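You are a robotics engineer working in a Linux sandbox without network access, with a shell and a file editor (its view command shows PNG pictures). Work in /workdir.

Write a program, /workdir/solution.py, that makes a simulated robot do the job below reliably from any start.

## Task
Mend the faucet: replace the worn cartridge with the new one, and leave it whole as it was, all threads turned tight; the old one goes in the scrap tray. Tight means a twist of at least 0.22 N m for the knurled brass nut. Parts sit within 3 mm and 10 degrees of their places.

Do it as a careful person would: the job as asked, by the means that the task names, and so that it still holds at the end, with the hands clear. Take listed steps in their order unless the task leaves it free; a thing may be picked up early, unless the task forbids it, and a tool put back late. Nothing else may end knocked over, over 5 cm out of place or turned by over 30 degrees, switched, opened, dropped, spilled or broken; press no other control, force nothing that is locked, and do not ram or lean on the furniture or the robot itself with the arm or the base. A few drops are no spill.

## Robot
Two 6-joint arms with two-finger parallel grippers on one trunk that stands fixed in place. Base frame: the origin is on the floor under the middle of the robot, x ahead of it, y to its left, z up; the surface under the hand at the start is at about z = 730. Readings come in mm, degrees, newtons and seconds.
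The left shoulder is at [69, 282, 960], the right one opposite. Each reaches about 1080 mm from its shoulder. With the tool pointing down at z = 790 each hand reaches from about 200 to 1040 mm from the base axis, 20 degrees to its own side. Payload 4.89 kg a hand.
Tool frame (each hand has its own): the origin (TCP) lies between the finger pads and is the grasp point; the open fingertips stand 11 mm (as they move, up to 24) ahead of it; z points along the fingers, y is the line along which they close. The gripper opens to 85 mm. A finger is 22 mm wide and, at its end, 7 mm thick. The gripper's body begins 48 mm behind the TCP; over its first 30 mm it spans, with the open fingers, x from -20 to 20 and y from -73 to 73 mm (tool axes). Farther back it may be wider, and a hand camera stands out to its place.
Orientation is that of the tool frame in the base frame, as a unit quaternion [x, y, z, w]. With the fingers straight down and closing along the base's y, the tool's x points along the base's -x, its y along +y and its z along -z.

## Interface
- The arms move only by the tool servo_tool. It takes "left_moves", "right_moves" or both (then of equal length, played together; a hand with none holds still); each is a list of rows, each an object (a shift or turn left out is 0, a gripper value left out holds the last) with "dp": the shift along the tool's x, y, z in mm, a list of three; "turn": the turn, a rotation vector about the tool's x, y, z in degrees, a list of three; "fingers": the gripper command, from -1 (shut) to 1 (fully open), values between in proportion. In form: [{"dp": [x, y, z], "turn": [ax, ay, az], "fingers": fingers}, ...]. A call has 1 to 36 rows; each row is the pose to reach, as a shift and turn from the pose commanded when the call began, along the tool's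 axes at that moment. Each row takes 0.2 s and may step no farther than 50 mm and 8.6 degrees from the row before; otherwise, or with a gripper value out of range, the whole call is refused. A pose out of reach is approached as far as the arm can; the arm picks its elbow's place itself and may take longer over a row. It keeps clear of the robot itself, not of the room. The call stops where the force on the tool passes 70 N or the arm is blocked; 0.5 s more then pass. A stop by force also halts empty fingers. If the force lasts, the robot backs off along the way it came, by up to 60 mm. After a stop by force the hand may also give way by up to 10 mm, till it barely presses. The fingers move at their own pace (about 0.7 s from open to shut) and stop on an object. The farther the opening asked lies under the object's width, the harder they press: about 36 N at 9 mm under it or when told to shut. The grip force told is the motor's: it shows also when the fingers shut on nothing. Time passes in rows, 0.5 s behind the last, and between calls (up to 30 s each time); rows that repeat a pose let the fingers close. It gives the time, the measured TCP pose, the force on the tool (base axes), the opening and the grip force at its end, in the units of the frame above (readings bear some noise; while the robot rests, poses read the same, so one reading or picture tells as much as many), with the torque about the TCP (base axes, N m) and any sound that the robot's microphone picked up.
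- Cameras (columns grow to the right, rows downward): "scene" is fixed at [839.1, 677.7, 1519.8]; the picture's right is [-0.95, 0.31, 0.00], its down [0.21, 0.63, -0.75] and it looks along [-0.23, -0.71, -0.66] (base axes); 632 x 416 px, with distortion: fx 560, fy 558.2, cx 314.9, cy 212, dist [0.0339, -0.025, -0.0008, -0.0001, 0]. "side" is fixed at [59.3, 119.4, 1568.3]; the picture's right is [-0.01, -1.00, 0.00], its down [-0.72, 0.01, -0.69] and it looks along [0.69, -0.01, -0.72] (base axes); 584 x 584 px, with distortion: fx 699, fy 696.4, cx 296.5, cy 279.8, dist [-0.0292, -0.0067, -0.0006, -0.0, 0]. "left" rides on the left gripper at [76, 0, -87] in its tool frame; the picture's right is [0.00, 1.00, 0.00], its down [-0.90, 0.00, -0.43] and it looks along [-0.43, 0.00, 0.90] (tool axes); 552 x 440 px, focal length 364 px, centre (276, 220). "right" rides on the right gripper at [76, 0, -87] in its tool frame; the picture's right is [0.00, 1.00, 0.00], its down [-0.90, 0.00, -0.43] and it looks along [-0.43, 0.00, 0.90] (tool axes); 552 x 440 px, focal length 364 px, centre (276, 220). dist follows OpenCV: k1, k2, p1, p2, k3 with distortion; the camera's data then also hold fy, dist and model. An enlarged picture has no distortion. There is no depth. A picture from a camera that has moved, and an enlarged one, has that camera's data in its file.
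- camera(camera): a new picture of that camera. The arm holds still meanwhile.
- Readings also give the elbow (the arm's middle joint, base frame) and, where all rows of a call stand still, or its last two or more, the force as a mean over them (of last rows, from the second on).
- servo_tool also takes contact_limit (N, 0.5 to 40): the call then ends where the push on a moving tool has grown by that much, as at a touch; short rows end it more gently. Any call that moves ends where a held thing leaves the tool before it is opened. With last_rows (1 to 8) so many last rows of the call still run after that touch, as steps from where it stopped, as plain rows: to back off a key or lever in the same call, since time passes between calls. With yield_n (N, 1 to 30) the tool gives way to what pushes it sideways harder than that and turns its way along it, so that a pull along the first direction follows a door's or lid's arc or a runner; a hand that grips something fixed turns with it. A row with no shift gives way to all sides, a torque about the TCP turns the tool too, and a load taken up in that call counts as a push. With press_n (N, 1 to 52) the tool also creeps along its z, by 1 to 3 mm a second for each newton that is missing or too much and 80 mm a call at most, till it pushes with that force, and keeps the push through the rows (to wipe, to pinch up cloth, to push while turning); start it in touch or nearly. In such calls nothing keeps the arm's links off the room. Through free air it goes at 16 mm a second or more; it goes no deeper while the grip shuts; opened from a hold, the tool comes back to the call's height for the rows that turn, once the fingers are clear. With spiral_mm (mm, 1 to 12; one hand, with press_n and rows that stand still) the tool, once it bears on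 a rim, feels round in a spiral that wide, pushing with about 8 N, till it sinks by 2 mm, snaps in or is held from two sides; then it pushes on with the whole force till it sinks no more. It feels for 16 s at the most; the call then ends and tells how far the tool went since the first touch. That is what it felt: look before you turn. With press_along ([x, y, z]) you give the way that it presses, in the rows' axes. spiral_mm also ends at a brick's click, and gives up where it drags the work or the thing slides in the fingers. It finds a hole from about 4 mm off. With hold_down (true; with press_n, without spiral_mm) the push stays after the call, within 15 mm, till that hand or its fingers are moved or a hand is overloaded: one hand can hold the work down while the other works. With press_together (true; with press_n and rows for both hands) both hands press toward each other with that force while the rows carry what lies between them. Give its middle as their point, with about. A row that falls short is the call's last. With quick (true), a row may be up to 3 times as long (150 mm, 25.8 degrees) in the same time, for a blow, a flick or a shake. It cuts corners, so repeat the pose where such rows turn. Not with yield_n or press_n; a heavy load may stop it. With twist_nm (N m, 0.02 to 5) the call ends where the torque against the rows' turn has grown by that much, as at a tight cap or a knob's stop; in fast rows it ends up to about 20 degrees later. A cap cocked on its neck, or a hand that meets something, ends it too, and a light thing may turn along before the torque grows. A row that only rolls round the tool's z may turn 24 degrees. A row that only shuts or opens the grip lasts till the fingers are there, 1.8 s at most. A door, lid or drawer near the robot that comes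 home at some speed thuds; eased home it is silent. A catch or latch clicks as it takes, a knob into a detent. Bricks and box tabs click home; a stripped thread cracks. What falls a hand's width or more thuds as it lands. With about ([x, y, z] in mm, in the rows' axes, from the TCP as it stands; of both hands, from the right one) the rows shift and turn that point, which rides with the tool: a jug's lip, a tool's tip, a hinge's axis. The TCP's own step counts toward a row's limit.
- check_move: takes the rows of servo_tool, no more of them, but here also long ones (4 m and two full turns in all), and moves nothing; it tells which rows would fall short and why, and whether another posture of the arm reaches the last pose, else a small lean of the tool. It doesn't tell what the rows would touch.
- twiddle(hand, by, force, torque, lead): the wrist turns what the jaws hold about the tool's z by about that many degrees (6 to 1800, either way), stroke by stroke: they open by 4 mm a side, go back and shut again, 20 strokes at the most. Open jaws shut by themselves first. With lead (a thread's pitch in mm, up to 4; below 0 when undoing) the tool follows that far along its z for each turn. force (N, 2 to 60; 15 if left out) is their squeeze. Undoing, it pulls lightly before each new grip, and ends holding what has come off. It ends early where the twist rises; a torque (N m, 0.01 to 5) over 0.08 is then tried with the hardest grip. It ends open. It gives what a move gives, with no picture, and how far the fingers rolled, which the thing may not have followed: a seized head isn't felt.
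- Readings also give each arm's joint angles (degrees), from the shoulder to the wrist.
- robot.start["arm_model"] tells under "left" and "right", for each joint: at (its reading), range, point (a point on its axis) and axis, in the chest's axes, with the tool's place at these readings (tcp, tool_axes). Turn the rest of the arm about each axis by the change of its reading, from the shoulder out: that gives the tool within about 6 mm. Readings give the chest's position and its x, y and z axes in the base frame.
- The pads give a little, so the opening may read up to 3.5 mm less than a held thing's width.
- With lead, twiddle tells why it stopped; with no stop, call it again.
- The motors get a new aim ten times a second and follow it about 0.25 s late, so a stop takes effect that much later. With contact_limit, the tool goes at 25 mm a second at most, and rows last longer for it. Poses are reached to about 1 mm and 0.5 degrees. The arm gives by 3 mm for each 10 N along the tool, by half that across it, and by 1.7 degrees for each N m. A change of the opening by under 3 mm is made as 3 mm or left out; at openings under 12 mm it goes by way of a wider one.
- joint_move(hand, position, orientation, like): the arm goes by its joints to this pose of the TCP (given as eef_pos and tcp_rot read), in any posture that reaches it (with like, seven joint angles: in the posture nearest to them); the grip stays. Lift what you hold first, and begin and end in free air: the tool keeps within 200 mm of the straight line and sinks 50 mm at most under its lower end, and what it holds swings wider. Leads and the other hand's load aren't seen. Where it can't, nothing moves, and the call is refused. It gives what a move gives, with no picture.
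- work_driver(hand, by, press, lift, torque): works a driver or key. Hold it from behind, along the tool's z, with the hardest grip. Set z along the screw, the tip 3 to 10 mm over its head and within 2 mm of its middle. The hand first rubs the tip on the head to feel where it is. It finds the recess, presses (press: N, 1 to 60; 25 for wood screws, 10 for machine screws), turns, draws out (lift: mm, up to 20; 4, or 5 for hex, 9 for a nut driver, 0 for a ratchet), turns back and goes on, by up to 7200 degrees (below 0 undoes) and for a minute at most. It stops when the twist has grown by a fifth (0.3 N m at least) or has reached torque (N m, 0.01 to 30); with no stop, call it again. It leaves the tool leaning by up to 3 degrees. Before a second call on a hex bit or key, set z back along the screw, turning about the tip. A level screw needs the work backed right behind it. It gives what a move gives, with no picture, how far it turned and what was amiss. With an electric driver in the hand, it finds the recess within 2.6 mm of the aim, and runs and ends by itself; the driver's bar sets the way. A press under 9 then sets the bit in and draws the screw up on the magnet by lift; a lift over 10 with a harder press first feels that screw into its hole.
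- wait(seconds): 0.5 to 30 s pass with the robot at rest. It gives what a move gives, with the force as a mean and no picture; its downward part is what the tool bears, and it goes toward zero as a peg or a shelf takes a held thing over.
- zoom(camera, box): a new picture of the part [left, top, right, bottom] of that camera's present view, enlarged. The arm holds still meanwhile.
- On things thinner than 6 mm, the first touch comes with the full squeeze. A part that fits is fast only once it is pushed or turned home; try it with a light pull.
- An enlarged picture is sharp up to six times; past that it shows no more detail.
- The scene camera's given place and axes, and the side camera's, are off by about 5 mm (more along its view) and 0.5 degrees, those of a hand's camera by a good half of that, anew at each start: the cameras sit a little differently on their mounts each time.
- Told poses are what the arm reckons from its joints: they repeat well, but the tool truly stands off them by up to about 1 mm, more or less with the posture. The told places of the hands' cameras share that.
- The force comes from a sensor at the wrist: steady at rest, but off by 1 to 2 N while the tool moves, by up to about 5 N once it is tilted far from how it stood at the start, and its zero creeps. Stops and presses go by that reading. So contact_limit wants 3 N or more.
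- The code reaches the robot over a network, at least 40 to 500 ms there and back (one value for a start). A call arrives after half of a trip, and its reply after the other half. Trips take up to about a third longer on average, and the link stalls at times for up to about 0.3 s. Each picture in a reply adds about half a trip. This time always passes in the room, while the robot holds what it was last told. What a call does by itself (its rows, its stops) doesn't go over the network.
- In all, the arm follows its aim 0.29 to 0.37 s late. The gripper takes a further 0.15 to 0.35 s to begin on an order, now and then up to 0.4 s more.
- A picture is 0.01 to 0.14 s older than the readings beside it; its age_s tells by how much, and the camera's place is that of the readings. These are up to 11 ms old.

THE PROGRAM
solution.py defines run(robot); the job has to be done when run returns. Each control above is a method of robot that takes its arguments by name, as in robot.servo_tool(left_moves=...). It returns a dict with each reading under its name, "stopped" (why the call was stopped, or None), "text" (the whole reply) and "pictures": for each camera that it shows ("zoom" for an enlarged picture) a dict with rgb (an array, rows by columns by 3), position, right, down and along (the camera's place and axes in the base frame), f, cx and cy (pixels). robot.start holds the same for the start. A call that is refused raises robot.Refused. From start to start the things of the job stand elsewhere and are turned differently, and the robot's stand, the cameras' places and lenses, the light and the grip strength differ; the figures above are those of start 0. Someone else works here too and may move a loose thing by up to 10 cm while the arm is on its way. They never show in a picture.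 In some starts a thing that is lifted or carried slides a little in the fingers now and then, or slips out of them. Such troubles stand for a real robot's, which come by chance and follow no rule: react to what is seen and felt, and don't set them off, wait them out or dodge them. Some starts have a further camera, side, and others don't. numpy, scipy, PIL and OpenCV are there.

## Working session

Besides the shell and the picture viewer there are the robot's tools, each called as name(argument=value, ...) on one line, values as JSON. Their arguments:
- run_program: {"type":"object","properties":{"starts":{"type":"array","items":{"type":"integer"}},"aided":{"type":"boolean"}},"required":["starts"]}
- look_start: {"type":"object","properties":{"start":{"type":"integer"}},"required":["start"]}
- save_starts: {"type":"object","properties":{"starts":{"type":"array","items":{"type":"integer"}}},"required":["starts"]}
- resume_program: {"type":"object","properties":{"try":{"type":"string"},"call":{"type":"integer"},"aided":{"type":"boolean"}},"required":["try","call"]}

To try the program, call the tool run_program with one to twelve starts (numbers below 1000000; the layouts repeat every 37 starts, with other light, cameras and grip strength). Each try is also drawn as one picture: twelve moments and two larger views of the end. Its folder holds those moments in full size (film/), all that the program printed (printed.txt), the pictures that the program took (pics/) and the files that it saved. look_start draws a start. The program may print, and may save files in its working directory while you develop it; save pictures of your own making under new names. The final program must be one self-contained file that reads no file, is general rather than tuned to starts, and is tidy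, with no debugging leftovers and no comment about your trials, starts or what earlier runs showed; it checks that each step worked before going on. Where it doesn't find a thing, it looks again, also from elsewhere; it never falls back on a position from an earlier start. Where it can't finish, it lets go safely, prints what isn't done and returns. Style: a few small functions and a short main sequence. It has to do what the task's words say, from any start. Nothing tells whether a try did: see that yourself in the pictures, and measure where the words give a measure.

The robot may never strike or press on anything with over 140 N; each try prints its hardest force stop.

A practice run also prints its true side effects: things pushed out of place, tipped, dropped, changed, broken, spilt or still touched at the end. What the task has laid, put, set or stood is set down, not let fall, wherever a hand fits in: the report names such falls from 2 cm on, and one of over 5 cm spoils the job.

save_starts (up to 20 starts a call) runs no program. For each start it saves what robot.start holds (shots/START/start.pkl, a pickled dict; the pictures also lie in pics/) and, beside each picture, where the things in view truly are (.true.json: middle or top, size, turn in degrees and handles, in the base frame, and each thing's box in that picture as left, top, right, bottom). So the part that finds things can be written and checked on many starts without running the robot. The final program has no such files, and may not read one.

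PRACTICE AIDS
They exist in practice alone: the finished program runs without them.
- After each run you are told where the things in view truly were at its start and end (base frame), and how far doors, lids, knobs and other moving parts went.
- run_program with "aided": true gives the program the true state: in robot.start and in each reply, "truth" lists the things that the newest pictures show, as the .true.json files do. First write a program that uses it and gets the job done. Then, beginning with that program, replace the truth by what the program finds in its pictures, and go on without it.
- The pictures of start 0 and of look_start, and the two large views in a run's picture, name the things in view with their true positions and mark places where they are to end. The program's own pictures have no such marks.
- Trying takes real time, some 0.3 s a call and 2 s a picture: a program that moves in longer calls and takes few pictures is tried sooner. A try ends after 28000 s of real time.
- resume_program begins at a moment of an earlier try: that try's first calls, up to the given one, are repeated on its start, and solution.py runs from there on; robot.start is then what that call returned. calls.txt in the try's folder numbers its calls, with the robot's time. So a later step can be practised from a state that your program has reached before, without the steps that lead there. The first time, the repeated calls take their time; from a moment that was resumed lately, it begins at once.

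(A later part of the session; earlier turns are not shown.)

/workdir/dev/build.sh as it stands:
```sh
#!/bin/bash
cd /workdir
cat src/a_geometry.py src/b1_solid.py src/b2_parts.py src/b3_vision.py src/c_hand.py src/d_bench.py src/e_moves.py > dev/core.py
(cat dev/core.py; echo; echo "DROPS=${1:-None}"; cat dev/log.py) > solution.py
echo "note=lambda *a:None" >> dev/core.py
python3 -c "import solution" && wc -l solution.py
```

```bash
cd /workdir; cat src/d_bench.py
```

```text
# ---------------------------------------------------------------- the loose parts

ALL_ROUND = range(0, 360, 15)
SURE, CERTAIN = 0.5, 0.72
Grip = namedtuple("Grip", "pose width makeshift hand", defaults=[None])


def grips(frame, ahead, width, yaws, pitches, makeshift=False):
    """Grips that pinch the frame's origin, `ahead` of the TCP; at pitch 0 they come down the frame's z axis."""
    return [Grip(frame @ turn(z=yaw) @ turn(y=pitch) @ DOWN @ shift(z=-ahead), width, makeshift)
            for pitch in pitches for yaw in yaws]


def lean(tool):
    return 180 - tilt(tool)


class Part:
    """A thing's shape, the patch of paint that gives it away, how it may be held and lie, and where it is.

    `lies` maps each tilt at which it stays lying to the spins about its axis that go with it, or to None for any.
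    """

    def __init__(self, name, solids, mark, seat=None, holds=(), lies=()):
        self.name, self.solids, self.mark, self.seat, self.holds = name, solids, mark, seat, holds
        corners = np.vstack([solid.corners for solid in solids])
        self.centre, self.size = corners.min(axis=0) + np.ptp(corners, axis=0) / 2, 45 + np.ptp(corners, axis=0).max()
        self.lies, self.pose, self.grip = {0: [0], **dict(lies)}, None, None

    def middle(self, pose=None):
        return apply(self.pose if pose is None else pose, self.centre)

    def bottom(self, pose=None):
        pose = self.pose if pose is None else pose
        return min(apply(pose, solid.corners)[:, 2].min() for solid in self.solids[:2])

    def on_faucet(self, pose=None):
        return self.bottom(pose) > TABLE + 50

    @cache
    def laid(self, angle, spin=0):
        """Its pose when it touches the plane z = 0 at this tilt, with its middle over the origin."""
        pose = turn(y=angle) @ turn(z=spin)
        return shift(*-self.middle(pose)[:2], -self.bottom(pose)) @ pose

    def rests(self, angle, any_spin=ALL_ROUND):
        return [self.laid(angle, spin) for spin in self.lies.get(angle) or any_spin]

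    def polish(self, pose, views):
        """Fits the part to the pictures from this pose, and again from its best spin: (likeness, pose)."""
        play = (8, 8, 6, 8, 8, 10, 10) if len(views) > 1 else (8, 8, 3, 0, 0, 10, 0)
        pose = refine(self.solids, pose, views, play)[0]
        _, spun = search(self.solids, [pose @ turn(z=spin) for spin in range(0, 360, 10)], views)[0]
        return best((likeness(self.solids, fit, views), fit) for fit in (pose, refine(self.solids, spun, views, play)[0]))

    def fit(self, points, views, rests, radius=24):
        """The best match to the pictures of the part in one of these rests near one of these points: (likeness, pose)."""
        found = []
        for view, point, rest in product(views, points, rests):
            poses = [shift(*point) @ turn(z=yaw) @ rest for yaw in range(0, 360, 12)]
            for score, pose in search(self.solids, poses, [view], grid(radius))[:2]:
                if len(views) > 1:
                    middle = self.middle(pose)
                    depths = np.outer(range(-12, 40, 3), unit(view.pose[:3, 3] - middle))
                    swung = [shift(*middle) @ turn(z=yaw) @ shift(*-middle) @ pose for yaw in (-4, 0, 4)]
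                    score, pose = search(self.solids, swung, views, (depths[:, None] + grid(2, 2)).reshape(-1, 3))[0]
                if self.on_faucet(pose) or clearance((self.solids, pose), view.screens) > -6:
                    found.append((score, pose))
        return best(self.polish(pose, views) for _, pose in ranked(found)[:4 * len(views)])

    def spot(self, places, view):
        """The same for the part standing on the table, in one picture."""
        return self.fit([np.r_[place[:2], TABLE] for place in places], [view], [np.eye(4)])

    def seek(self, points, views, spins=(0,)):
        """The same for any way that it may lie: first its usual rests, and if they half fit, propped ones with these spins."""
        result = self.fit(points, views, [rest for angle in self.lies for rest in self.rests(angle, [0])], self.size / 3)
        if self.seat and 0.2 < result[0] < 0.8:
            propped = [self.laid(angle, spin) for angle in range(20, 180, 20) for spin in spins]
            result = best([result, self.fit(points[:1], views, propped, self.size / 3)])
        return result


def loose_parts():
    square, slanted, crosswise = range(0, 360, 90), (25, 45, 70, 90, 110, 135, 155, 180), turn(x=90)
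    cartridge_holds = (grips(shift(z=62), 13, 9, square, [0]) + grips(shift(z=64), 16, 9, square, (10, -10, 20, -20))
                       + grips(shift(z=19), 14, 35, ALL_ROUND, slanted[:6])
                       + grips(shift(z=34.5) @ crosswise, 8, 69, (0, 180), ALL_ROUND, makeshift=True))
    nut_holds = (grips(shift(z=14), 10, 54, ALL_ROUND, [0]) + grips(shift(z=14), 14, 54, ALL_ROUND, slanted)
                 + grips(shift(z=14) @ crosswise, -2, 28, (0, 180), ALL_ROUND))
    handle_holds = (grips(shift(z=14), 8, 48, (0, 180), [0]) + grips(shift(z=9), 14, 48, ALL_ROUND, slanted[2:])
                    + grips(shift(z=20), 14, 48, ALL_ROUND, (0, *slanted), makeshift=True)
                    + grips(shift(z=19) @ crosswise, 10, 38, (0, 180), ALL_ROUND))
    return (Part("scrap tray", TRAY, ("red", 12, 3000, 25000)),
            Part("new cartridge", NEW, ("blue", 25, 150, 2500), CARTRIDGE_SEAT, cartridge_holds, {90: None}),
            Part("worn cartridge", WORN, ("red", 25, 8, 250), CARTRIDGE_SEAT, cartridge_holds, {90: None}),
            Part("nut", NUT, ("brass", 20, 300, 5000), NUT_SEAT, nut_holds, {90: None, 180: None}),
            Part("handle", HANDLE, ("blue", 38, 8, 70), HANDLE_SEAT, handle_holds, {90: (99, -99), 172: [0]}))


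# ---------------------------------------------------------------- the bench: what is known of it, and looking at it

MOUNT_PLAY = (4, 4, 4, 0.4, 0.4, 0.4)


def upright(pose):
    return shift(*apply(pose, (0, 0, 25))[:2], TABLE) @ turn(z=bearing(pose[:, 0]))


def settled(pose):
    """The pose with the small errors taken out that a thing standing on the table cannot have."""
    return upright(pose) if tilt(pose) < 6 and abs(pose[2, 3] - TABLE) < 3 else pose


class Bench:
    """The main hand does the work; the helper only fetches what has got out of its reach. `hand` is the one in use."""

    def __init__(self, robot):
        self.robot, self.hand, self.main, self.helper, self.faucet = robot, None, None, None, None
        self.before, self.misses = [], []
        self.hands = {side: Hand(robot, side) for side in ("left", "right")}
        self.lenses = {camera: View(picture) for camera, picture in robot.start["pictures"].items()}
        self.riders = {side: inv(hand.pose) @ self.lenses[side].pose for side, hand in self.hands.items()}
        self.parts = self.tray, self.new, self.worn, self.nut, self.handle = loose_parts()

    def things(self, without=None):
        """All that is known to stand on the bench, as (solids, pose)."""
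        return [(KEEP_OUT, self.faucet), (BODY, self.faucet)] + [
            (part.solids, part.pose) for part in self.parts if part is not without and part.pose is not None and not part.grip]

    def missed(self, tool):
        """How often a grip or a push from about this pose has come to nothing."""
        return sum(apart(tool, miss) < 20 and np.linalg.norm(rotvec(inv(miss) @ tool)) < 30 for miss in self.misses)

    def use(self, hand):
        """Changes hands if need be. Pictures of the faucet tell how the helper's camera sits on it."""
        if hand is not self.hand:
            self.hand.stand_by()
            self.hand = hand
            hand.go_aloft(self.faucet)
            views = self.look(None, apply(self.faucet, (0, 0, 40)), 200, (60, -60)) if hand is self.helper else []
            if views:
                hand.mount = hand.mount @ refine(BODY, self.faucet, views, (0,) * 7, mount_play=MOUNT_PLAY, reaches=(9, 6, 4, 2, 1))[1]
                note('helper', Part('faucet', FAUCET, None), likeness(BODY, self.faucet, views), self.faucet, hand.mount)

    def picture(self, camera, point=None, size=0, screens=()):
        """A new picture; with a size, enlarged to so many millimetres round the point."""
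        lens, mount, screens = self.lenses[camera], np.eye(4), list(screens)
        if camera in self.hands:
            hand, mount = self.hands[camera], self.hands[camera].mount
            lens.pose = hand.pose @ self.riders[camera] @ mount
            screens.append((gripper(round(hand.gap))[:4], hand.pose))
        if not size:
            return View(self.robot.camera(camera=camera)["pictures"][camera], mount, screens)
        half = lens.size / 2 * np.clip(size * lens.scale(point) / lens.size[1], 1 / 6, 1)
        middle = np.clip(lens.project(point), half, lens.size - half)
        corners = [int(round(value)) for value in (*middle - half, *middle + half)]
        return View(self.robot.zoom(camera=camera, box=corners)["pictures"]["zoom"], mount, screens)

    def look(self, part, point, size, rolls, height=TRAVEL):
        """Pictures for seeking the part, from over the point, with the wrist at about these rolls."""
        hand, views = self.hand, []
        outward = shift(*point) @ turn(z=bearing(point - hand.base))
        for roll in rolls:
            tools = (above(hand.rolled(outward @ turn(y=-angle) @ DOWN, roll + more), height)
                     for angle in (0, 10, 20, -15, 30, 45) for more in (0, -30, 30, -60, 60))
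            tool = next((tool for tool in tools if hand.reaches(tool) and hand.keeps_off(tool, 85, self.things())), None)
            if tool is not None:
                hand.go(tool)
                views.append(self.picture(hand.side, point, size, self.things(part)))
        return views

    def survey(self, part=None):
        """Pictures of the whole bench from high over the faucet."""
        return self.look(part, apply(self.faucet, (0, 0, 0)), 0, (135, 45, -45, -135), TABLE + 350)

    def leads(self, part):
        """Where the part may be: where it was last, at patches of its paint, where the bench has changed, on the faucet."""
        places = [] if part.pose is None else [part.middle()]
        yield from places
        views = self.survey(part)
        news = [place for _, place in ranked(item for pair in zip(views, self.before) for item in View.news(*pair))]
        blobs = [place for view in views for place in view.blobs(*part.mark)
                 if all(distance([place], *thing) > 12 for thing in self.things(part))]
        for place in blobs + news[:4] + [self.faucet[:3, 3]] + news[4:9]:
            if apart(shift(*place), self.faucet) < 420 and all(apart(shift(*place), shift(*old)) > 25 for old in places):
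                places.append(place)
                yield place

    def examine(self, part, place, side, spins):
        """Looks for the part at this place, with the wrist rolled by `side` to either side: (likeness, pose)."""
        away = apart(shift(*place), self.faucet)
        levels = [part.seat + 8] if away < 25 and part.seat else [0, PLATE] if away < 110 else [0]
        points = [np.r_[place[:2], TABLE + level] for level in levels]
        rolls = (side, -side) if self.hand.posture(self.hand.pose)[1] > 0 else (-side, side)
        result = part.seek(points, self.look(part, points[0] + (0, 0, 25), part.size + 60, rolls), spins)
        note('find', part, *result)
        return result

    def sightings(self, part):
        """The best match at each lead; then, from other sides and more thoroughly, at the likeliest places again."""
        found = []
        for place in self.leads(part):
            found.append(self.examine(part, place, 60, [0]))
            yield found[-1]
        for score, pose in ranked(found)[:3]:
            if score > 0.2:
                found.append(self.examine(part, part.middle(pose), 110, ALL_ROUND[::2]))
                yield found[-1]

    def find(self, part):
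        """Looks till the part is plainly seen, or else goes by a fair likeness."""
        self.use(self.main)
        found = []
        for score, pose in self.sightings(part):
            found.append((score + 0.2 * (part is self.tray), pose))
            if found[-1][0] > CERTAIN:
                break
        score, pose = best(found)
        if score < 0.62:
            raise Lost(f"the {part.name} is nowhere to be seen")
        part.pose = settled(pose)

    def confirm(self, part, play=(3, 3, 0, 0, 0, 4, 0)):
        """Whether the part is where it is thought to be, by a picture from where the hand stands; corrects its pose."""
        view = self.picture(self.hand.side, part.middle(), part.size, self.things(part))
        pose = refine(part.solids, part.pose, [view], play)[0]
        there = likeness(part.solids, pose, [view]) > SURE
        note('confirm', part, likeness(part.solids, pose, [view]), pose)
        if there:
            part.pose = pose
        return there

    def keep_track(self, part):
        part.pose = settled(part.pose)
        if tilt(part.pose) > 6 or self.hand is self.helper or not self.confirm(part):
            self.find(part)

    def glance(self, held):
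        """Takes note of the loose things that show in a picture from here; returns whether any has moved."""
        carried = held.solids, self.hand.pose @ inv(held.grip.pose)
        view = self.picture(self.hand.side, screens=[carried, (BODY, self.faucet)])
        moved = False
        for part in self.parts:
            if part is not held and not part.on_faucet():
                near = [place for place in view.blobs(*part.mark) if apart(shift(*place), part.pose) < 150]
                score, pose = part.spot(near, view)
                note('glance', part, score, pose)
                if score > SURE + 0.1 and apart(pose, part.pose) > 8:
                    part.pose, moved = settled(pose), True
        return moved

    def measure(self, part):
        """Sees how the part sits in the fingers; returns whether that could be made out."""
        tool = self.hand.pose
        part.pose = tool @ inv(part.grip.pose)
        view = self.picture(self.hand.side, apply(part.pose, (0, 0, 24)), 85)
        fits = [refine(part.solids, tool @ shift(x, 0, z) @ turn(y=swing) @ inv(part.grip.pose), [view],
                       (5, 0.6, 5, 0.6, 8, 2, 0), tool)[0]
                for x, z, swing in [(0, 0, 0), (0, 6, 0), (0, 12, 0), (5, 3, 0), (-5, 3, 0), (0, 3, 12), (0, 3, -12)]]
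        score, pose = best((likeness(part.solids, pose, [view]), pose) for pose in fits)
        note('measure', part, score, pose, inv(tool) @ pose @ part.grip.pose)
        if score > SURE:
            part.pose, part.grip = pose, part.grip._replace(pose=inv(pose) @ tool)
        return score > SURE


# ---------------------------------------------------------------- getting ready

def spot_faucet(bench):
    """Rough poses for the faucet: brass in the pictures gives the places to try, enlarged pictures decide."""
    whole = Part("faucet", FAUCET, ("brass", 100, 150, 6000))
    fixed = [camera for camera in bench.lenses if camera not in bench.hands]
    views = bench.lenses.values()
    for _ in range(3):
        fits = [whole.spot([blob], view) for view in views
                for blob in view.blobs(*whole.mark) if np.linalg.norm(blob[:2]) < 1300]
        for _, pose in ranked(item for item in fits if item[0] > 0.15)[:5]:
            closer = [bench.picture(camera, apply(pose, (0, 0, 80)), 380) for camera in fixed]
            score, pose = best(whole.spot([pose[:3, 3]], view) for view in closer)
            note('spot', whole, score, pose)
            if score > 0.42:
                yield at_height(pose, TABLE)
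        for hand in bench.hands.values():
            hand.stand_by()
        views = [bench.picture(camera) for camera in bench.lenses]


def choose_hand(bench):
    """Takes the arm that reaches the faucet and the loose things best, and gets the other out of the way."""
    view = bench.picture("scene", bench.faucet[:3, 3], 520, [(FAUCET, bench.faucet)])
    for part in (bench.new, bench.tray):
        score, pose = part.spot([blob for blob in view.blobs(*part.mark) if apart(shift(*blob), bench.faucet) < 300], view)
        note('choose', part, score, pose)
        part.pose = at_height(pose, TABLE) if score > 0.3 else None

    def spare(hand):
        places = [(bench.faucet, 0)] + [(part.pose, 90) for part in (bench.new, bench.tray) if part.pose is not None]
        return min(hand.posture(above(pose @ DOWN))[0] + by_leaning for pose, by_leaning in places)

    bench.helper, bench.main = sorted(bench.hands.values(), key=spare)
    bench.hand = bench.helper
    bench.main.draw_back(ALOFT)
    bench.use(bench.main)


def measure_faucet(bench):
    """Measures the faucet from four sides, which also tells how the camera sits on the hand; returns whether it could."""
    hand, faucet, views, poses = bench.hand, bench.faucet, [], []
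    for roll, height, aside in ((-135, 1000, 40), (-45, 935, 0), (45, 1000, -40), (135, 935, 0)):
        tool = hand.rolled(at_height(faucet, height) @ DOWN, roll)
        hand.go(tool @ shift(y=aside) if hand.reaches(tool @ shift(y=aside)) else above(tool))
        view = bench.picture(hand.side, apply(faucet, (0, 0, 130)), 140)
        found = search(FAUCET, [faucet @ turn(z=yaw) for yaw in range(-14, 15, 2)], [view], grid(28))[:3]
        fits = [refine(FAUCET, pose, [view], (8, 8, 3, 0, 0, 6, 0))[0] for _, pose in found]
        score, pose = best((likeness(FAUCET, pose, [view]), pose) for pose in fits)
        if score < 0.3:
            return False
        faucet, views, poses = at_height(pose, TABLE), views + [view], poses + [pose]
    faucet[:2, 3] = np.mean(poses, axis=0)[:2, 3]
    rough = shift(*np.mean([(faucet - pose)[:3, 3] @ view.pose[:3, :3] for pose, view in zip(poses, views)], axis=0))
    for view in views:
        view.pose = view.pose @ rough
    faucet, fine = refine(FAUCET, faucet, views, (10, 10, 0, 0, 0, 10, 0), mount_play=MOUNT_PLAY)
    note('faucet', Part('faucet', FAUCET, None), likeness(FAUCET, faucet, views), faucet, rough @ fine)
    if likeness(FAUCET, faucet, views) < SURE:
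        return False
    bench.faucet, hand.mount = faucet, rough @ fine
    return True


def get_ready(bench):
    for bench.faucet in spot_faucet(bench):
        choose_hand(bench)
        if measure_faucet(bench):
            break
    else:
        raise Lost("the faucet is nowhere to be seen")
    for part in (bench.worn, bench.nut, bench.handle):
        part.pose = bench.faucet @ shift(z=part.seat)
    bench.before = bench.survey()
    bench.find(bench.new)
    bench.find(bench.tray)
```

```bash
cd /workdir; cat src/e_moves.py
```

```text
# ---------------------------------------------------------------- choosing grips and places

MARGIN, STEEPEST, ROCKING = 12, 58, 25


def way_is_free(bench, part, pose, grip):
    """Whether the open hand can go in to this grip on the part at this pose. At a seat only the main hand may, from above."""
    tool, seated = pose @ grip.pose, part.on_faucet(pose) and tilt(pose) < 4
    if lean(tool) > (5 if seated else STEEPEST) or (seated and grip.hand is bench.helper):
        return False
    return (dots(gripper(grip.width), tool)[:, 2].min() > TABLE + 1
            and grip.hand.gets_in(tool, grip.width + MARGIN, [(part.solids, pose)] + bench.things(part)))


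def rest_for(part, grip, angle):
    """The part's rest at this tilt in which the grip comes most nearly from above."""
    return min(part.rests(angle), key=lambda rest: (rest @ grip.pose)[2, 2])


def headings(bench, part, grip, place, rest):
    """The poses of the part in this rest and place that the grip has room for, the least turned first."""
    poses = [shift(*place) @ turn(z=yaw) @ rest for yaw in range(0, 360, 30) if lean(rest @ grip.pose) < STEEPEST]
    poses.sort(key=lambda pose: -np.trace(inv(part.pose) @ pose))
    return (pose for pose in poses if way_is_free(bench, part, pose, grip))


def openness(bench, part, places):
    """How far each of these places on the table, and the air over it, is from all other things."""
    return np.min([distance(places + (0, 0, z), *thing) for thing in bench.things(part) for z in (15, 60, 100)], axis=0)


def free_places(bench, part):
    """Places on the bare table round the faucet; first those with room, well within reach and far from the table's edge."""
    offsets = np.array([apply(turn(z=a), (r, 0, 0)) for r in (105, 125, 145, 165, 190) for a in ALL_ROUND])
    places = apply(bench.faucet, offsets)
    room = openness(bench, part, places)
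    spare = np.array([bench.main.posture(above(shift(*place) @ DOWN))[0] for place in places])
    edge = (TABLE_EDGES - offsets[:, :2]).min(axis=1)
    merit = (np.minimum(room, 70) + 0.1 * np.minimum(spare, 120) + 0.3 * np.minimum(edge, 190)
             - 0.2 * np.linalg.norm(offsets, axis=1))
    return [places[k] for k in np.argsort(-merit) if room[k] > 35 and edge[k] > 60]


def tilts(part):
    """The tilts to set the part down at, best first: upright, so that it rocks upright, or no worse than it lies."""
    return sorted(angle for angle in (ROCKING, *part.lies) if angle < tilt(part.pose) + 20)


def free_spots(bench, part, angles, grip):
    """Poses at these tilts on the bare table, clear of all else, from which the part can be taken on towards upright."""
    for angle in angles:
        rest = rest_for(part, grip, angle)
        if lean(rest @ grip.pose) > STEEPEST:
            continue
        better, limit = (90, 48) if angle > 90 else (ROCKING, 48) if angle == 90 else (0, 1)
        onward = [hold._replace(hand=hand) for hand in (bench.main, bench.helper)[:2 if better else 1]
                  for hold in part.holds if not hold.makeshift and lean(rest_for(part, hold, better) @ hold.pose) < limit]
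        for place in free_places(bench, part):
            for pose in headings(bench, part, grip, place, rest):
                lying = upright(pose) if angle == ROCKING else pose
                if (min(TABLE_EDGES - (inv(bench.faucet) @ pose)[:2, 3]) > 50
                        and all(clearance((part.solids, shift(z=z) @ pose), bench.things(part)) > 12 for z in (0, -30))
                        and any(way_is_free(bench, part, lying, hold) for hold in onward)):
                    yield pose


def choose(bench, part, goals):
    """The handiest grip that has room both where the part is and at one of its goals, or None."""
    def effort(grip):
        tool = part.pose @ grip.pose
        return (2000 * (1 + tool[2, 2] + bench.missed(tool) + grip.makeshift + (grip.hand is bench.helper))
                + abs(grip.hand.posture(tool)[1]) - 30 * grip.pose[0, 0])

    for grip in sorted((hold._replace(hand=hand) for hold in part.holds for hand in bench.hands.values()), key=effort):
        if way_is_free(bench, part, part.pose, grip) and next(goals(grip), None) is not None:
            return grip


def pushes(bench, part):
    """Straight pushes with shut fingertips that bring the part further into the open, as (hand, start, end)."""
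    belly, things = apply(part.pose, (0, 0, 16)), bench.things(part)
    moves = np.array([apply(turn(z=a), (far, 0, 0)) for far in (25, 50) for a in ALL_ROUND])
    places = np.r_[belly[:2], TABLE] + moves
    merit = np.minimum(openness(bench, part, places), 70) - 0.3 * np.linalg.norm(places - bench.faucet[:3, 3], axis=1)
    for move in moves[np.argsort(-merit)]:
        gaps = [clearance((part.solids, shift(*move * k) @ shift(z=2) @ part.pose), things) for k in np.linspace(0, 1, 6)]
        if min(gaps) < min(gaps[0], 0) - 1:
            continue
        offsets = belly - dots(part.solids, part.pose)
        behind = (offsets @ unit(move))[abs(offsets @ np.cross(unit(move), (0, 0, 1))) < 14].max() + 16
        for hand, pitch, up, yaw in product((bench.main, bench.helper), (0, 20, 40, 55), (-6, 2, 10), ALL_ROUND[::3]):
            tips = shift(*belly - behind * unit(move) + (0, 0, up)) @ turn(z=bearing(move) + yaw)
            start = grips(tips, 24, 0, [0], [pitch])[0].pose
            end = shift(*move + 8 * unit(move)) @ start
            if (not bench.missed(start) and hand.gets_in(start, 0, things + [(part.solids, part.pose)])
                    and hand.gets_in(end, 0, things)):
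                yield hand, start, end


# ---------------------------------------------------------------- taking and setting down

def holds(hand, grip):
    return grip.width - 4.5 < hand.gap < grip.width + 5


def lowest(bench, part, tool):
    """The least height for the tool, on the line of its fingers, at which hand and part pass over all things there."""
    things, offset = bench.things(part), inv(part.grip.pose)
    for height in np.arange(tool[2, 3] - part.bottom(tool @ offset) + TABLE + 60, TRAVEL + 20, 5):
        pose = above(tool, height)
        if clearance((part.solids, pose @ offset), things) > 14 and bench.hand.keeps_off(pose, part.grip.width, things, 10):
            break
    return height


def carry(bench, part, tool):
    """Brings the hand over this pose, with the part no higher than the things along the way demand."""
    hand = bench.hand
    way = [hand.aim] + hand.path(tool, 14)
    steps = np.arange(len(way))
    needs = maximum_filter1d([lowest(bench, part, pose) for pose in way], 3)
    way = [above(pose, max(needs - 17 * abs(steps - step))) for step, pose in zip(steps, way)]
    if abs(way[0] - hand.aim).max() > 2:
        hand.go(way[0])
    if not np.allclose(way[0], way[-1], atol=(0.02, 0.02, 0.02, 2)):
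        hand.go(way[-1], way=way[1:])
    if not holds(hand, part.grip):
        raise Trouble(f"the {part.name} slipped out")


def lift(bench, part, grip):
    hand = bench.hand
    if not holds(hand, grip):
        raise Trouble(f"the {part.name} is not in the fingers")
    part.grip = grip._replace(hand=hand)
    hand.go(shift(z=30) @ hand.aim, step=4)
    carry(bench, part, hand.aim)


def take(bench, part, grip):
    """Goes to the part, makes sure that it is still there, and picks it up."""
    hand = grip.hand
    bench.use(hand)
    note('grip', part, grip.width, part.pose @ grip.pose @ DOWN)
    bench.misses.append(part.pose @ grip.pose)
    hand.go(above(part.pose @ grip.pose))
    hand.open(grip.width + MARGIN)
    hand.go(part.pose @ grip.pose @ shift(z=-70))
    if not bench.confirm(part):
        raise Trouble(f"the {part.name} is not where it was")
    tool = part.pose @ grip.pose
    if hand.follow(hand.path(tool @ shift(z=-3), 6), contact_limit=10):
        raise Trouble(f"the fingers met something on the way to the {part.name}")
    hand.settle(tool)
    hand.shut()
    if holds(hand, grip):
        bench.misses.pop()
    lift(bench, part, grip)


def let_go(bench, part):
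    hand = bench.hand
    if part.grip:
        part.pose, part.grip = hand.pose @ inv(part.grip.pose), None
    hand.open()
    hand.draw_back()


def set_down(bench, part, goals):
    """Sets the held part down, by touch, at the first of its goals that is seen to be free."""
    hand = bench.hand
    for _ in range(4):
        goal = next(goals(part.grip), None)
        if goal is None:
            raise Trouble(f"there is no room to set the {part.name} down")
        carry(bench, part, goal @ part.grip.pose)
        if not bench.glance(part):
            break
    bench.measure(part)
    hand.go(shift(z=25) @ goal @ part.grip.pose)
    if not hand.feel(35) or not holds(hand, part.grip):
        raise Trouble(f"the {part.name} did not come to stand")
    let_go(bench, part)
    bench.keep_track(part)


def push_free(bench, part):
    hand, start, end = next(pushes(bench, part), (None,) * 3)
    if hand is None:
        raise Trouble(f"the {part.name} can be neither gripped nor pushed where it lies")
    note('push', part, 0, start, inv(start) @ end)
    bench.misses.append(start)
    bench.use(hand)
    hand.go(above(start))
    hand.shut()
    hand.go(start @ shift(z=-50))
    if not hand.follow(hand.path(start, 6), contact_limit=8):
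        hand.follow(hand.path(end, 6), contact_limit=15)
    hand.draw_back()
    hand.open(85)
    bench.find(part)


def move_aside(bench, part):
    """Picks the part up and sets it down on a free spot, as nearly upright as a grip allows; else pushes it free."""
    for angle in tilts(part):
        spots = partial(free_spots, bench, part, [angle])
        grip = choose(bench, part, spots)
        if grip:
            take(bench, part, grip)
            return set_down(bench, part, spots)
    push_free(bench, part)


def fetch(bench, part, goals):
    """Gets the part into the hand in a grip that suits its goals; where none does, it first sets it down afresh."""
    for _ in range(5):
        grip = choose(bench, part, goals)
        if grip:
            return take(bench, part, grip)
        move_aside(bench, part)
    raise Trouble(f"no grip on the {part.name} suits its place")


def put_on_faucet(bench, part, raised_by=0):
    """Fetches the part, lowers it into its place by touch and lets go."""
    def goals(grip):
        if part is bench.nut:
            return headings(bench, part, grip, seat[:3, 3], np.eye(4))
        return iter([seat] * way_is_free(bench, part, seat, grip))

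    hand, seat = bench.hand, bench.faucet @ shift(z=part.seat + raised_by)
    fetch(bench, part, goals)
    goal = next(goals(part.grip))
    for offset in ((0, 0), (0, 0), (1.5, 0), (-1.5, 0), (0, 1.5), (0, -1.5)):
        carry(bench, part, goal @ part.grip.pose)
        if not bench.measure(part):
            raise Trouble(f"the {part.name} sits askew in the fingers")
        tool = goal @ part.grip.pose
        carry(bench, part, tool)
        hand.settle(shift(*offset) @ at_height(tool, hand.aim[2, 3] - 9))
        hand.feel((hand.aim - tool)[2, 3] + 4, limit=12)
        note('lowered', part, (hand.pose - tool)[2, 3], hand.pose @ inv(part.grip.pose))
        if not holds(hand, part.grip):
            raise Trouble(f"the {part.name} slipped out")
        if (hand.pose - tool)[2, 3] < 3.5:
            return let_go(bench, part)
    raise Trouble(f"the {part.name} does not go into its place")


def check_seat(bench, part):
    """Makes sure, by a picture from above, that the part sits where it belongs."""
    part.pose = seat = bench.faucet @ shift(z=part.seat)
    seen = bench.confirm(part, (1, 1, 4, 0, 0, 5, 0))
    error = inv(seat) @ part.pose
    note('seat', part, seen, part.pose, error)
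    if not seen or np.linalg.norm(error[:3, 3]) > 3 or abs(bearing(error[:, 0])) > 9:
        raise Trouble(f"the {part.name} does not sit in its place")


# ---------------------------------------------------------------- the steps of the job

STROKE = 310
LEAD = 1.5 * STROKE / 360
THREAD = 5
TIGHT = 0.45


def park(bench, part):
    """Sees to it that the part stands beside the faucet."""
    if part.grip:
        set_down(bench, part, partial(free_spots, bench, part, tilts(part)))
    for _ in range(5):
        if not part.on_faucet() and tilt(part.pose) < 6:
            return
        move_aside(bench, part)
    raise Trouble(f"the {part.name} does not come to stand")


def grip_nut(bench, roll, height, gap=0):
    """Rolls the open hand, which stands over the faucet, to the start of a stroke and shuts it on the nut."""
    hand = bench.hand
    hand.open(70)
    hand.roll(hand.posture(hand.aim)[1] - roll)
    hand.settle(hand.rolled(bench.faucet @ shift(z=height + 24) @ DOWN, roll))
    hand.shut(gap)
    if not holds(hand, bench.nut.holds[0]):
        raise Trouble("the nut is not between the fingers")


def unscrew(bench, nut):
    """Undoes the nut, if it is on its thread, till a light pull lifts it, and sets it down."""
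    hand, height = bench.hand, nut.pose[2, 3] - TABLE
    if nut.on_faucet() and tilt(nut.pose) < 8 and height < nut.seat + THREAD + 3:
        hand.go(above(hand.rolled(bench.faucet @ DOWN, -STROKE / 2)))
        for stroke in range(10):
            grip_nut(bench, -STROKE / 2, min(height + stroke * LEAD, nut.seat + THREAD))
            hand.roll(-STROKE, -LEAD)
            before = hand.pose
            hand.send([{"dp": [0, 0, -4]}] * 3)
            note('pull', nut, (hand.pose - before)[2, 3], None)
            if (hand.pose - before)[2, 3] > 2:
                break
            hand.send([{"dp": [0, 0, 4]}])
        else:
            raise Trouble("the nut does not come off")
        nut.pose = hand.pose @ inv(nut.holds[0].pose)
        lift(bench, nut, nut.holds[0])
    park(bench, nut)


def scrap(bench, worn):
    def in_tray(grip):
        for angle in (0, 90):
            yield from headings(bench, worn, grip, apply(tray.pose, (0, 0, 4)), rest_for(worn, grip, angle))

    tray = bench.tray
    fetch(bench, worn, in_tray)
    set_down(bench, worn, in_tray)
    bench.keep_track(tray)
    if abs(dots(WORN, inv(tray.pose) @ worn.pose)[:, :2]).max() > 60:
        raise Trouble("the worn cartridge is not in the tray")


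def insert(bench, new):
    put_on_faucet(bench, new)
    check_seat(bench, new)


def screw_on(bench, nut):
    """Starts the nut afresh, runs it down in a light grip and tightens it in a hard one."""
    hand = bench.hand
    unscrew(bench, nut)
    put_on_faucet(bench, nut, THREAD)
    for stroke in range(8):
        grip_nut(bench, STROKE / 2, nut.seat + max(THREAD - stroke * LEAD, 0), gap=50)
        hand.send([{"dp": [0, 0, 1.5]}])
        if hand.roll(STROKE, LEAD, step=12, twist_nm=0.15):
            break
    grip_nut(bench, 60, nut.seat)
    for _ in range(90):
        twist = hand.reading("torque")[2]
        if twist > TIGHT:
            break
        hand.roll(1 if twist > 0.12 else 2)
    else:
        raise Trouble("the nut does not get tight")
    let_go(bench, nut)
    check_seat(bench, nut)


def push_on(bench, handle):
    """Sets the handle on the stem and presses it with a fingertip till it snaps home."""
    hand = bench.hand
    hand.heard = ""
    put_on_faucet(bench, handle)
    over_hub = bench.faucet @ shift(z=handle.seat + HUB_HEIGHT + 8) @ DOWN
    slanted = [hand.rolled(over_hub, roll) @ turn(x=15) @ shift(0, -7, -24) for roll in (90, -90)]
    tool = max(slanted, key=lambda pose: hand.posture(pose)[0])
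    hand.go(above(tool))
    hand.shut()
    hand.settle(tool)
    hand.feel(14)
    for force in (30, 40, 46, 52):
        if "snap" not in hand.heard:
            hand.send([{}] * 12, press_n=force, press_along=(-hand.aim[2, :3]).tolist())
    hand.go(shift(z=20) @ hand.aim)
    hand.open(70)
    hand.go(above(hand.rolled(over_hub, hand.posture(tool)[1])))
    if "snap" not in hand.heard:
        raise Trouble("the handle did not snap home")
    check_seat(bench, handle)


def free_hand(bench, part):
    """Sets down what the hand still holds, or else opens it, and draws it back."""
    hand = bench.hand
    if part.grip and holds(hand, part.grip):
        part.pose = hand.pose @ inv(part.grip.pose)
        park(bench, part)
    else:
        let_go(bench, part)


def persist(bench, step, part):
    """Does a step on a part; after a mishap it frees the hand, finds the part again and starts afresh."""
    mishaps = 0
    while mishaps < 8:
        try:
            if mishaps:
                free_hand(bench, part)
                bench.find(part)
            return step(bench, part)
        except Trouble as trouble:
            print(f"A mishap: {trouble}.")
            mishaps += 4 if isinstance(trouble, Lost) else 1
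    free_hand(bench, part)
    raise Trouble(f"the work on the {part.name} failed again and again")


def run(robot):
    bench = Bench(robot)
    to_do = [("take the handle off", park, bench.handle),
             ("unscrew the nut", unscrew, bench.nut),
             ("put the worn cartridge in the tray", scrap, bench.worn),
             ("put the new cartridge in", insert, bench.new),
             ("screw the nut tight", screw_on, bench.nut),
             ("press the handle on", push_on, bench.handle)]
    try:
        get_ready(bench)
        while to_do:
            persist(bench, *to_do[0][1:])
            to_do.pop(0)
        print("The faucet is mended.")
        bench.hand.stand_by()
    except (Trouble, robot.Refused) as trouble:
        print(f"Stopped: {trouble}. Not done: {', '.join(step[0] for step in to_do) or 'nothing'}.")
```

```bash
cd /workdir; cat dev/log.py; dev/build.sh; tail -c 1500 solution.py | head -5; grep -n "^DROPS" solution.py
```

```text
# ---- development wrapper
import pickle as _pickle, json as _json
np.set_printoptions(suppress=True,precision=2,linewidth=200)
class Logged:
    def __init__(s,robot):
        s._r=robot; s.start=robot.start; s.Refused=robot.Refused; s.log=[]; s.n=0; s.tag=''; s.truth={}; s.last=robot.start; s.f=open('trace.txt','w'); s.npic=0; s.plan={}; s.rng=np.random.default_rng(int(robot.start['pictures']['scene']['rgb'].sum()))
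        s.note(robot.start)
    def note(s,r):
        for t in r.get('truth',[]):
            if 'centre' in t: s.truth[t['name']]=t
    def sabotage(s,kw):
        # practice only: lets a carried part fall, to exercise the recovery
        import sys,linecache
        fr=sys._getframe(2); where=key=None
        while fr:
            n=fr.f_code.co_name
            if n=='carry' and len(kw.get('left_moves') or kw.get('right_moves'))>2: where=fr.f_back.f_code.co_name
            if n=='persist': key=fr.f_locals['step'].__name__
            fr=fr.f_back
        if not where or not key: return
        if key not in s.plan: s.plan[key]=int(s.rng.integers(1,3)) if s.rng.random()<DROPS.get(key,0) else -1
        s.plan[key]-=1
        if s.plan[key]!=0: return
        k=[k for k in kw if k.endswith('_moves')][0]; rows=[dict(x) for x in kw[k]]; side=k[:-6]
        i=int(s.rng.integers(0,len(rows))); rows=rows[:i+3]; rows+=[dict(rows[-1])]*3
        rows[i]=dict(rows[i],fingers=min((s.last[side+'_finger_gap']+22)/42.5-1,1))
        r=dict(s._r.servo_tool(**{k:rows})); r['stopped']='SABOTAGE: the held thing left the tool'
        return r
    def __getattr__(s,name):
        fn=getattr(s._r,name)
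        def call(**kw):
            import sys
            r=s.sabotage(kw) if name=='servo_tool' and DROPS else None
            r=r or fn(**kw); s.n+=1; s.note(r)
            fr=sys._getframe(1); st=[]
            while fr and len(st)<6:
                st.append(fr.f_code.co_name); fr=fr.f_back
            st='<'.join(x for x in st if x not in('send','follow','run','<module>','call','persist') and not x.startswith('_'))[:44]
            if 'time' in r:
                s.last=r; side='left' if ('left_moves' in kw or kw.get('hand')=='left') else 'right' if ('right_moves' in kw or kw.get('hand')=='right') else getattr(s,'side','left')
                s.side=side
                g=lambda k:r[side+'_'+k]
                ex=[l[:150] for l in r['text'].split('\n') if not l.startswith(('time','left_','right_','chest','left joints','right joints'))]
                s.f.write(f"{s.n} c={__import__('time').process_time():.0f} t={r['time']:.0f} {st} {side[0]} p={g('eef_pos')} F={g('ft_force')} Tz={g('torque')[2]} gap={g('finger_gap')} gf={g('grasp_force')} q7={g('joint angles')[6]} {ex or ''}\n")
            elif r.get('pictures'):
                p=list(r['pictures'].values())[0]; s.npic+=1
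                s.log.append(dict(n=s.n,k=s.npic,tag=s.tag,stack=st,kw=kw,truth=r.get('truth'),told={k:v for k,v in s.last.items() if k not in('pictures','text','truth','arm_model')},cam={k:v for k,v in p.items() if k!='rgb'}))
                s.f.write(f"{s.n} PIC {s.npic} {st} {s.tag} {kw.get('camera')} "+' | '.join(f"{t['name'][:4]} {t['centre']} {t['yaw']} t{t['tilt']}" for t in r.get('truth') or [] if 'centre' in t and t['name'] in ('new cartridge','worn cartridge','knurled brass nut','faucet handle','scrap tray')).replace('.0','')+'\n')
                _pickle.dump(s.log,open('log.pkl','wb'))
            s.f.flush()
            return r
        return call
_L=None
_NAMES={'new cartridge':'new cartridge','worn cartridge':'worn cartridge','nut':'knurled brass nut','handle':'faucet handle','scrap tray':'scrap tray','faucet':'knurled brass nut'}
def note(what,part,score,pose,extra=None):
    if _L is None: return
    t=_L.truth.get(_NAMES[part.name])
    line=f"   ## {what} {part.name} {score:.2f}"
    if pose is not None:
        line+=f" p={pose[:3,3].round(1)} yaw={bearing(pose[:,0]):.1f} tilt={np.degrees(np.arccos(np.clip(pose[2,2],-1,1))):.1f}"
    if extra is not None: line+=f" d={extra[:3,3]} r={rotvec(extra)}"
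    if t: line+=f" TRUE {t['centre']} {wrap(t['yaw']-90):.0f} t{t['tilt']}"
    _L.f.write(line+'\n'); _L.f.flush()
_print=print
def print(*a):
    _print(*a)
    if _L: _L.f.write('   !! '+' '.join(map(str,a))+'\n'); _L.f.flush()
_run=run
def run(robot):
    global _L
    _L=Logged(robot)
    _run(_L)
1386 solution.py
npic,tag=s.tag,stack=st,kw=kw,truth=r.get('truth'),told={k:v for k,v in s.last.items() if k not in('pictures','text','truth','arm_model')},cam={k:v for k,v in p.items() if k!='rgb'}))
                s.f.write(f"{s.n} PIC {s.npic} {st} {s.tag} {kw.get('camera')} "+' | '.join(f"{t['name'][:4]} {t['centre']} {t['yaw']} t{t['tilt']}" for t in r.get('truth') or [] if 'centre' in t and t['name'] in ('new cartridge','worn cartridge','knurled brass nut','faucet handle','scrap tray')).replace('.0','')+'\n')
                _pickle.dump(s.log,open('log.pkl','wb'))
            s.f.flush()
            return r
1312:DROPS=None
```

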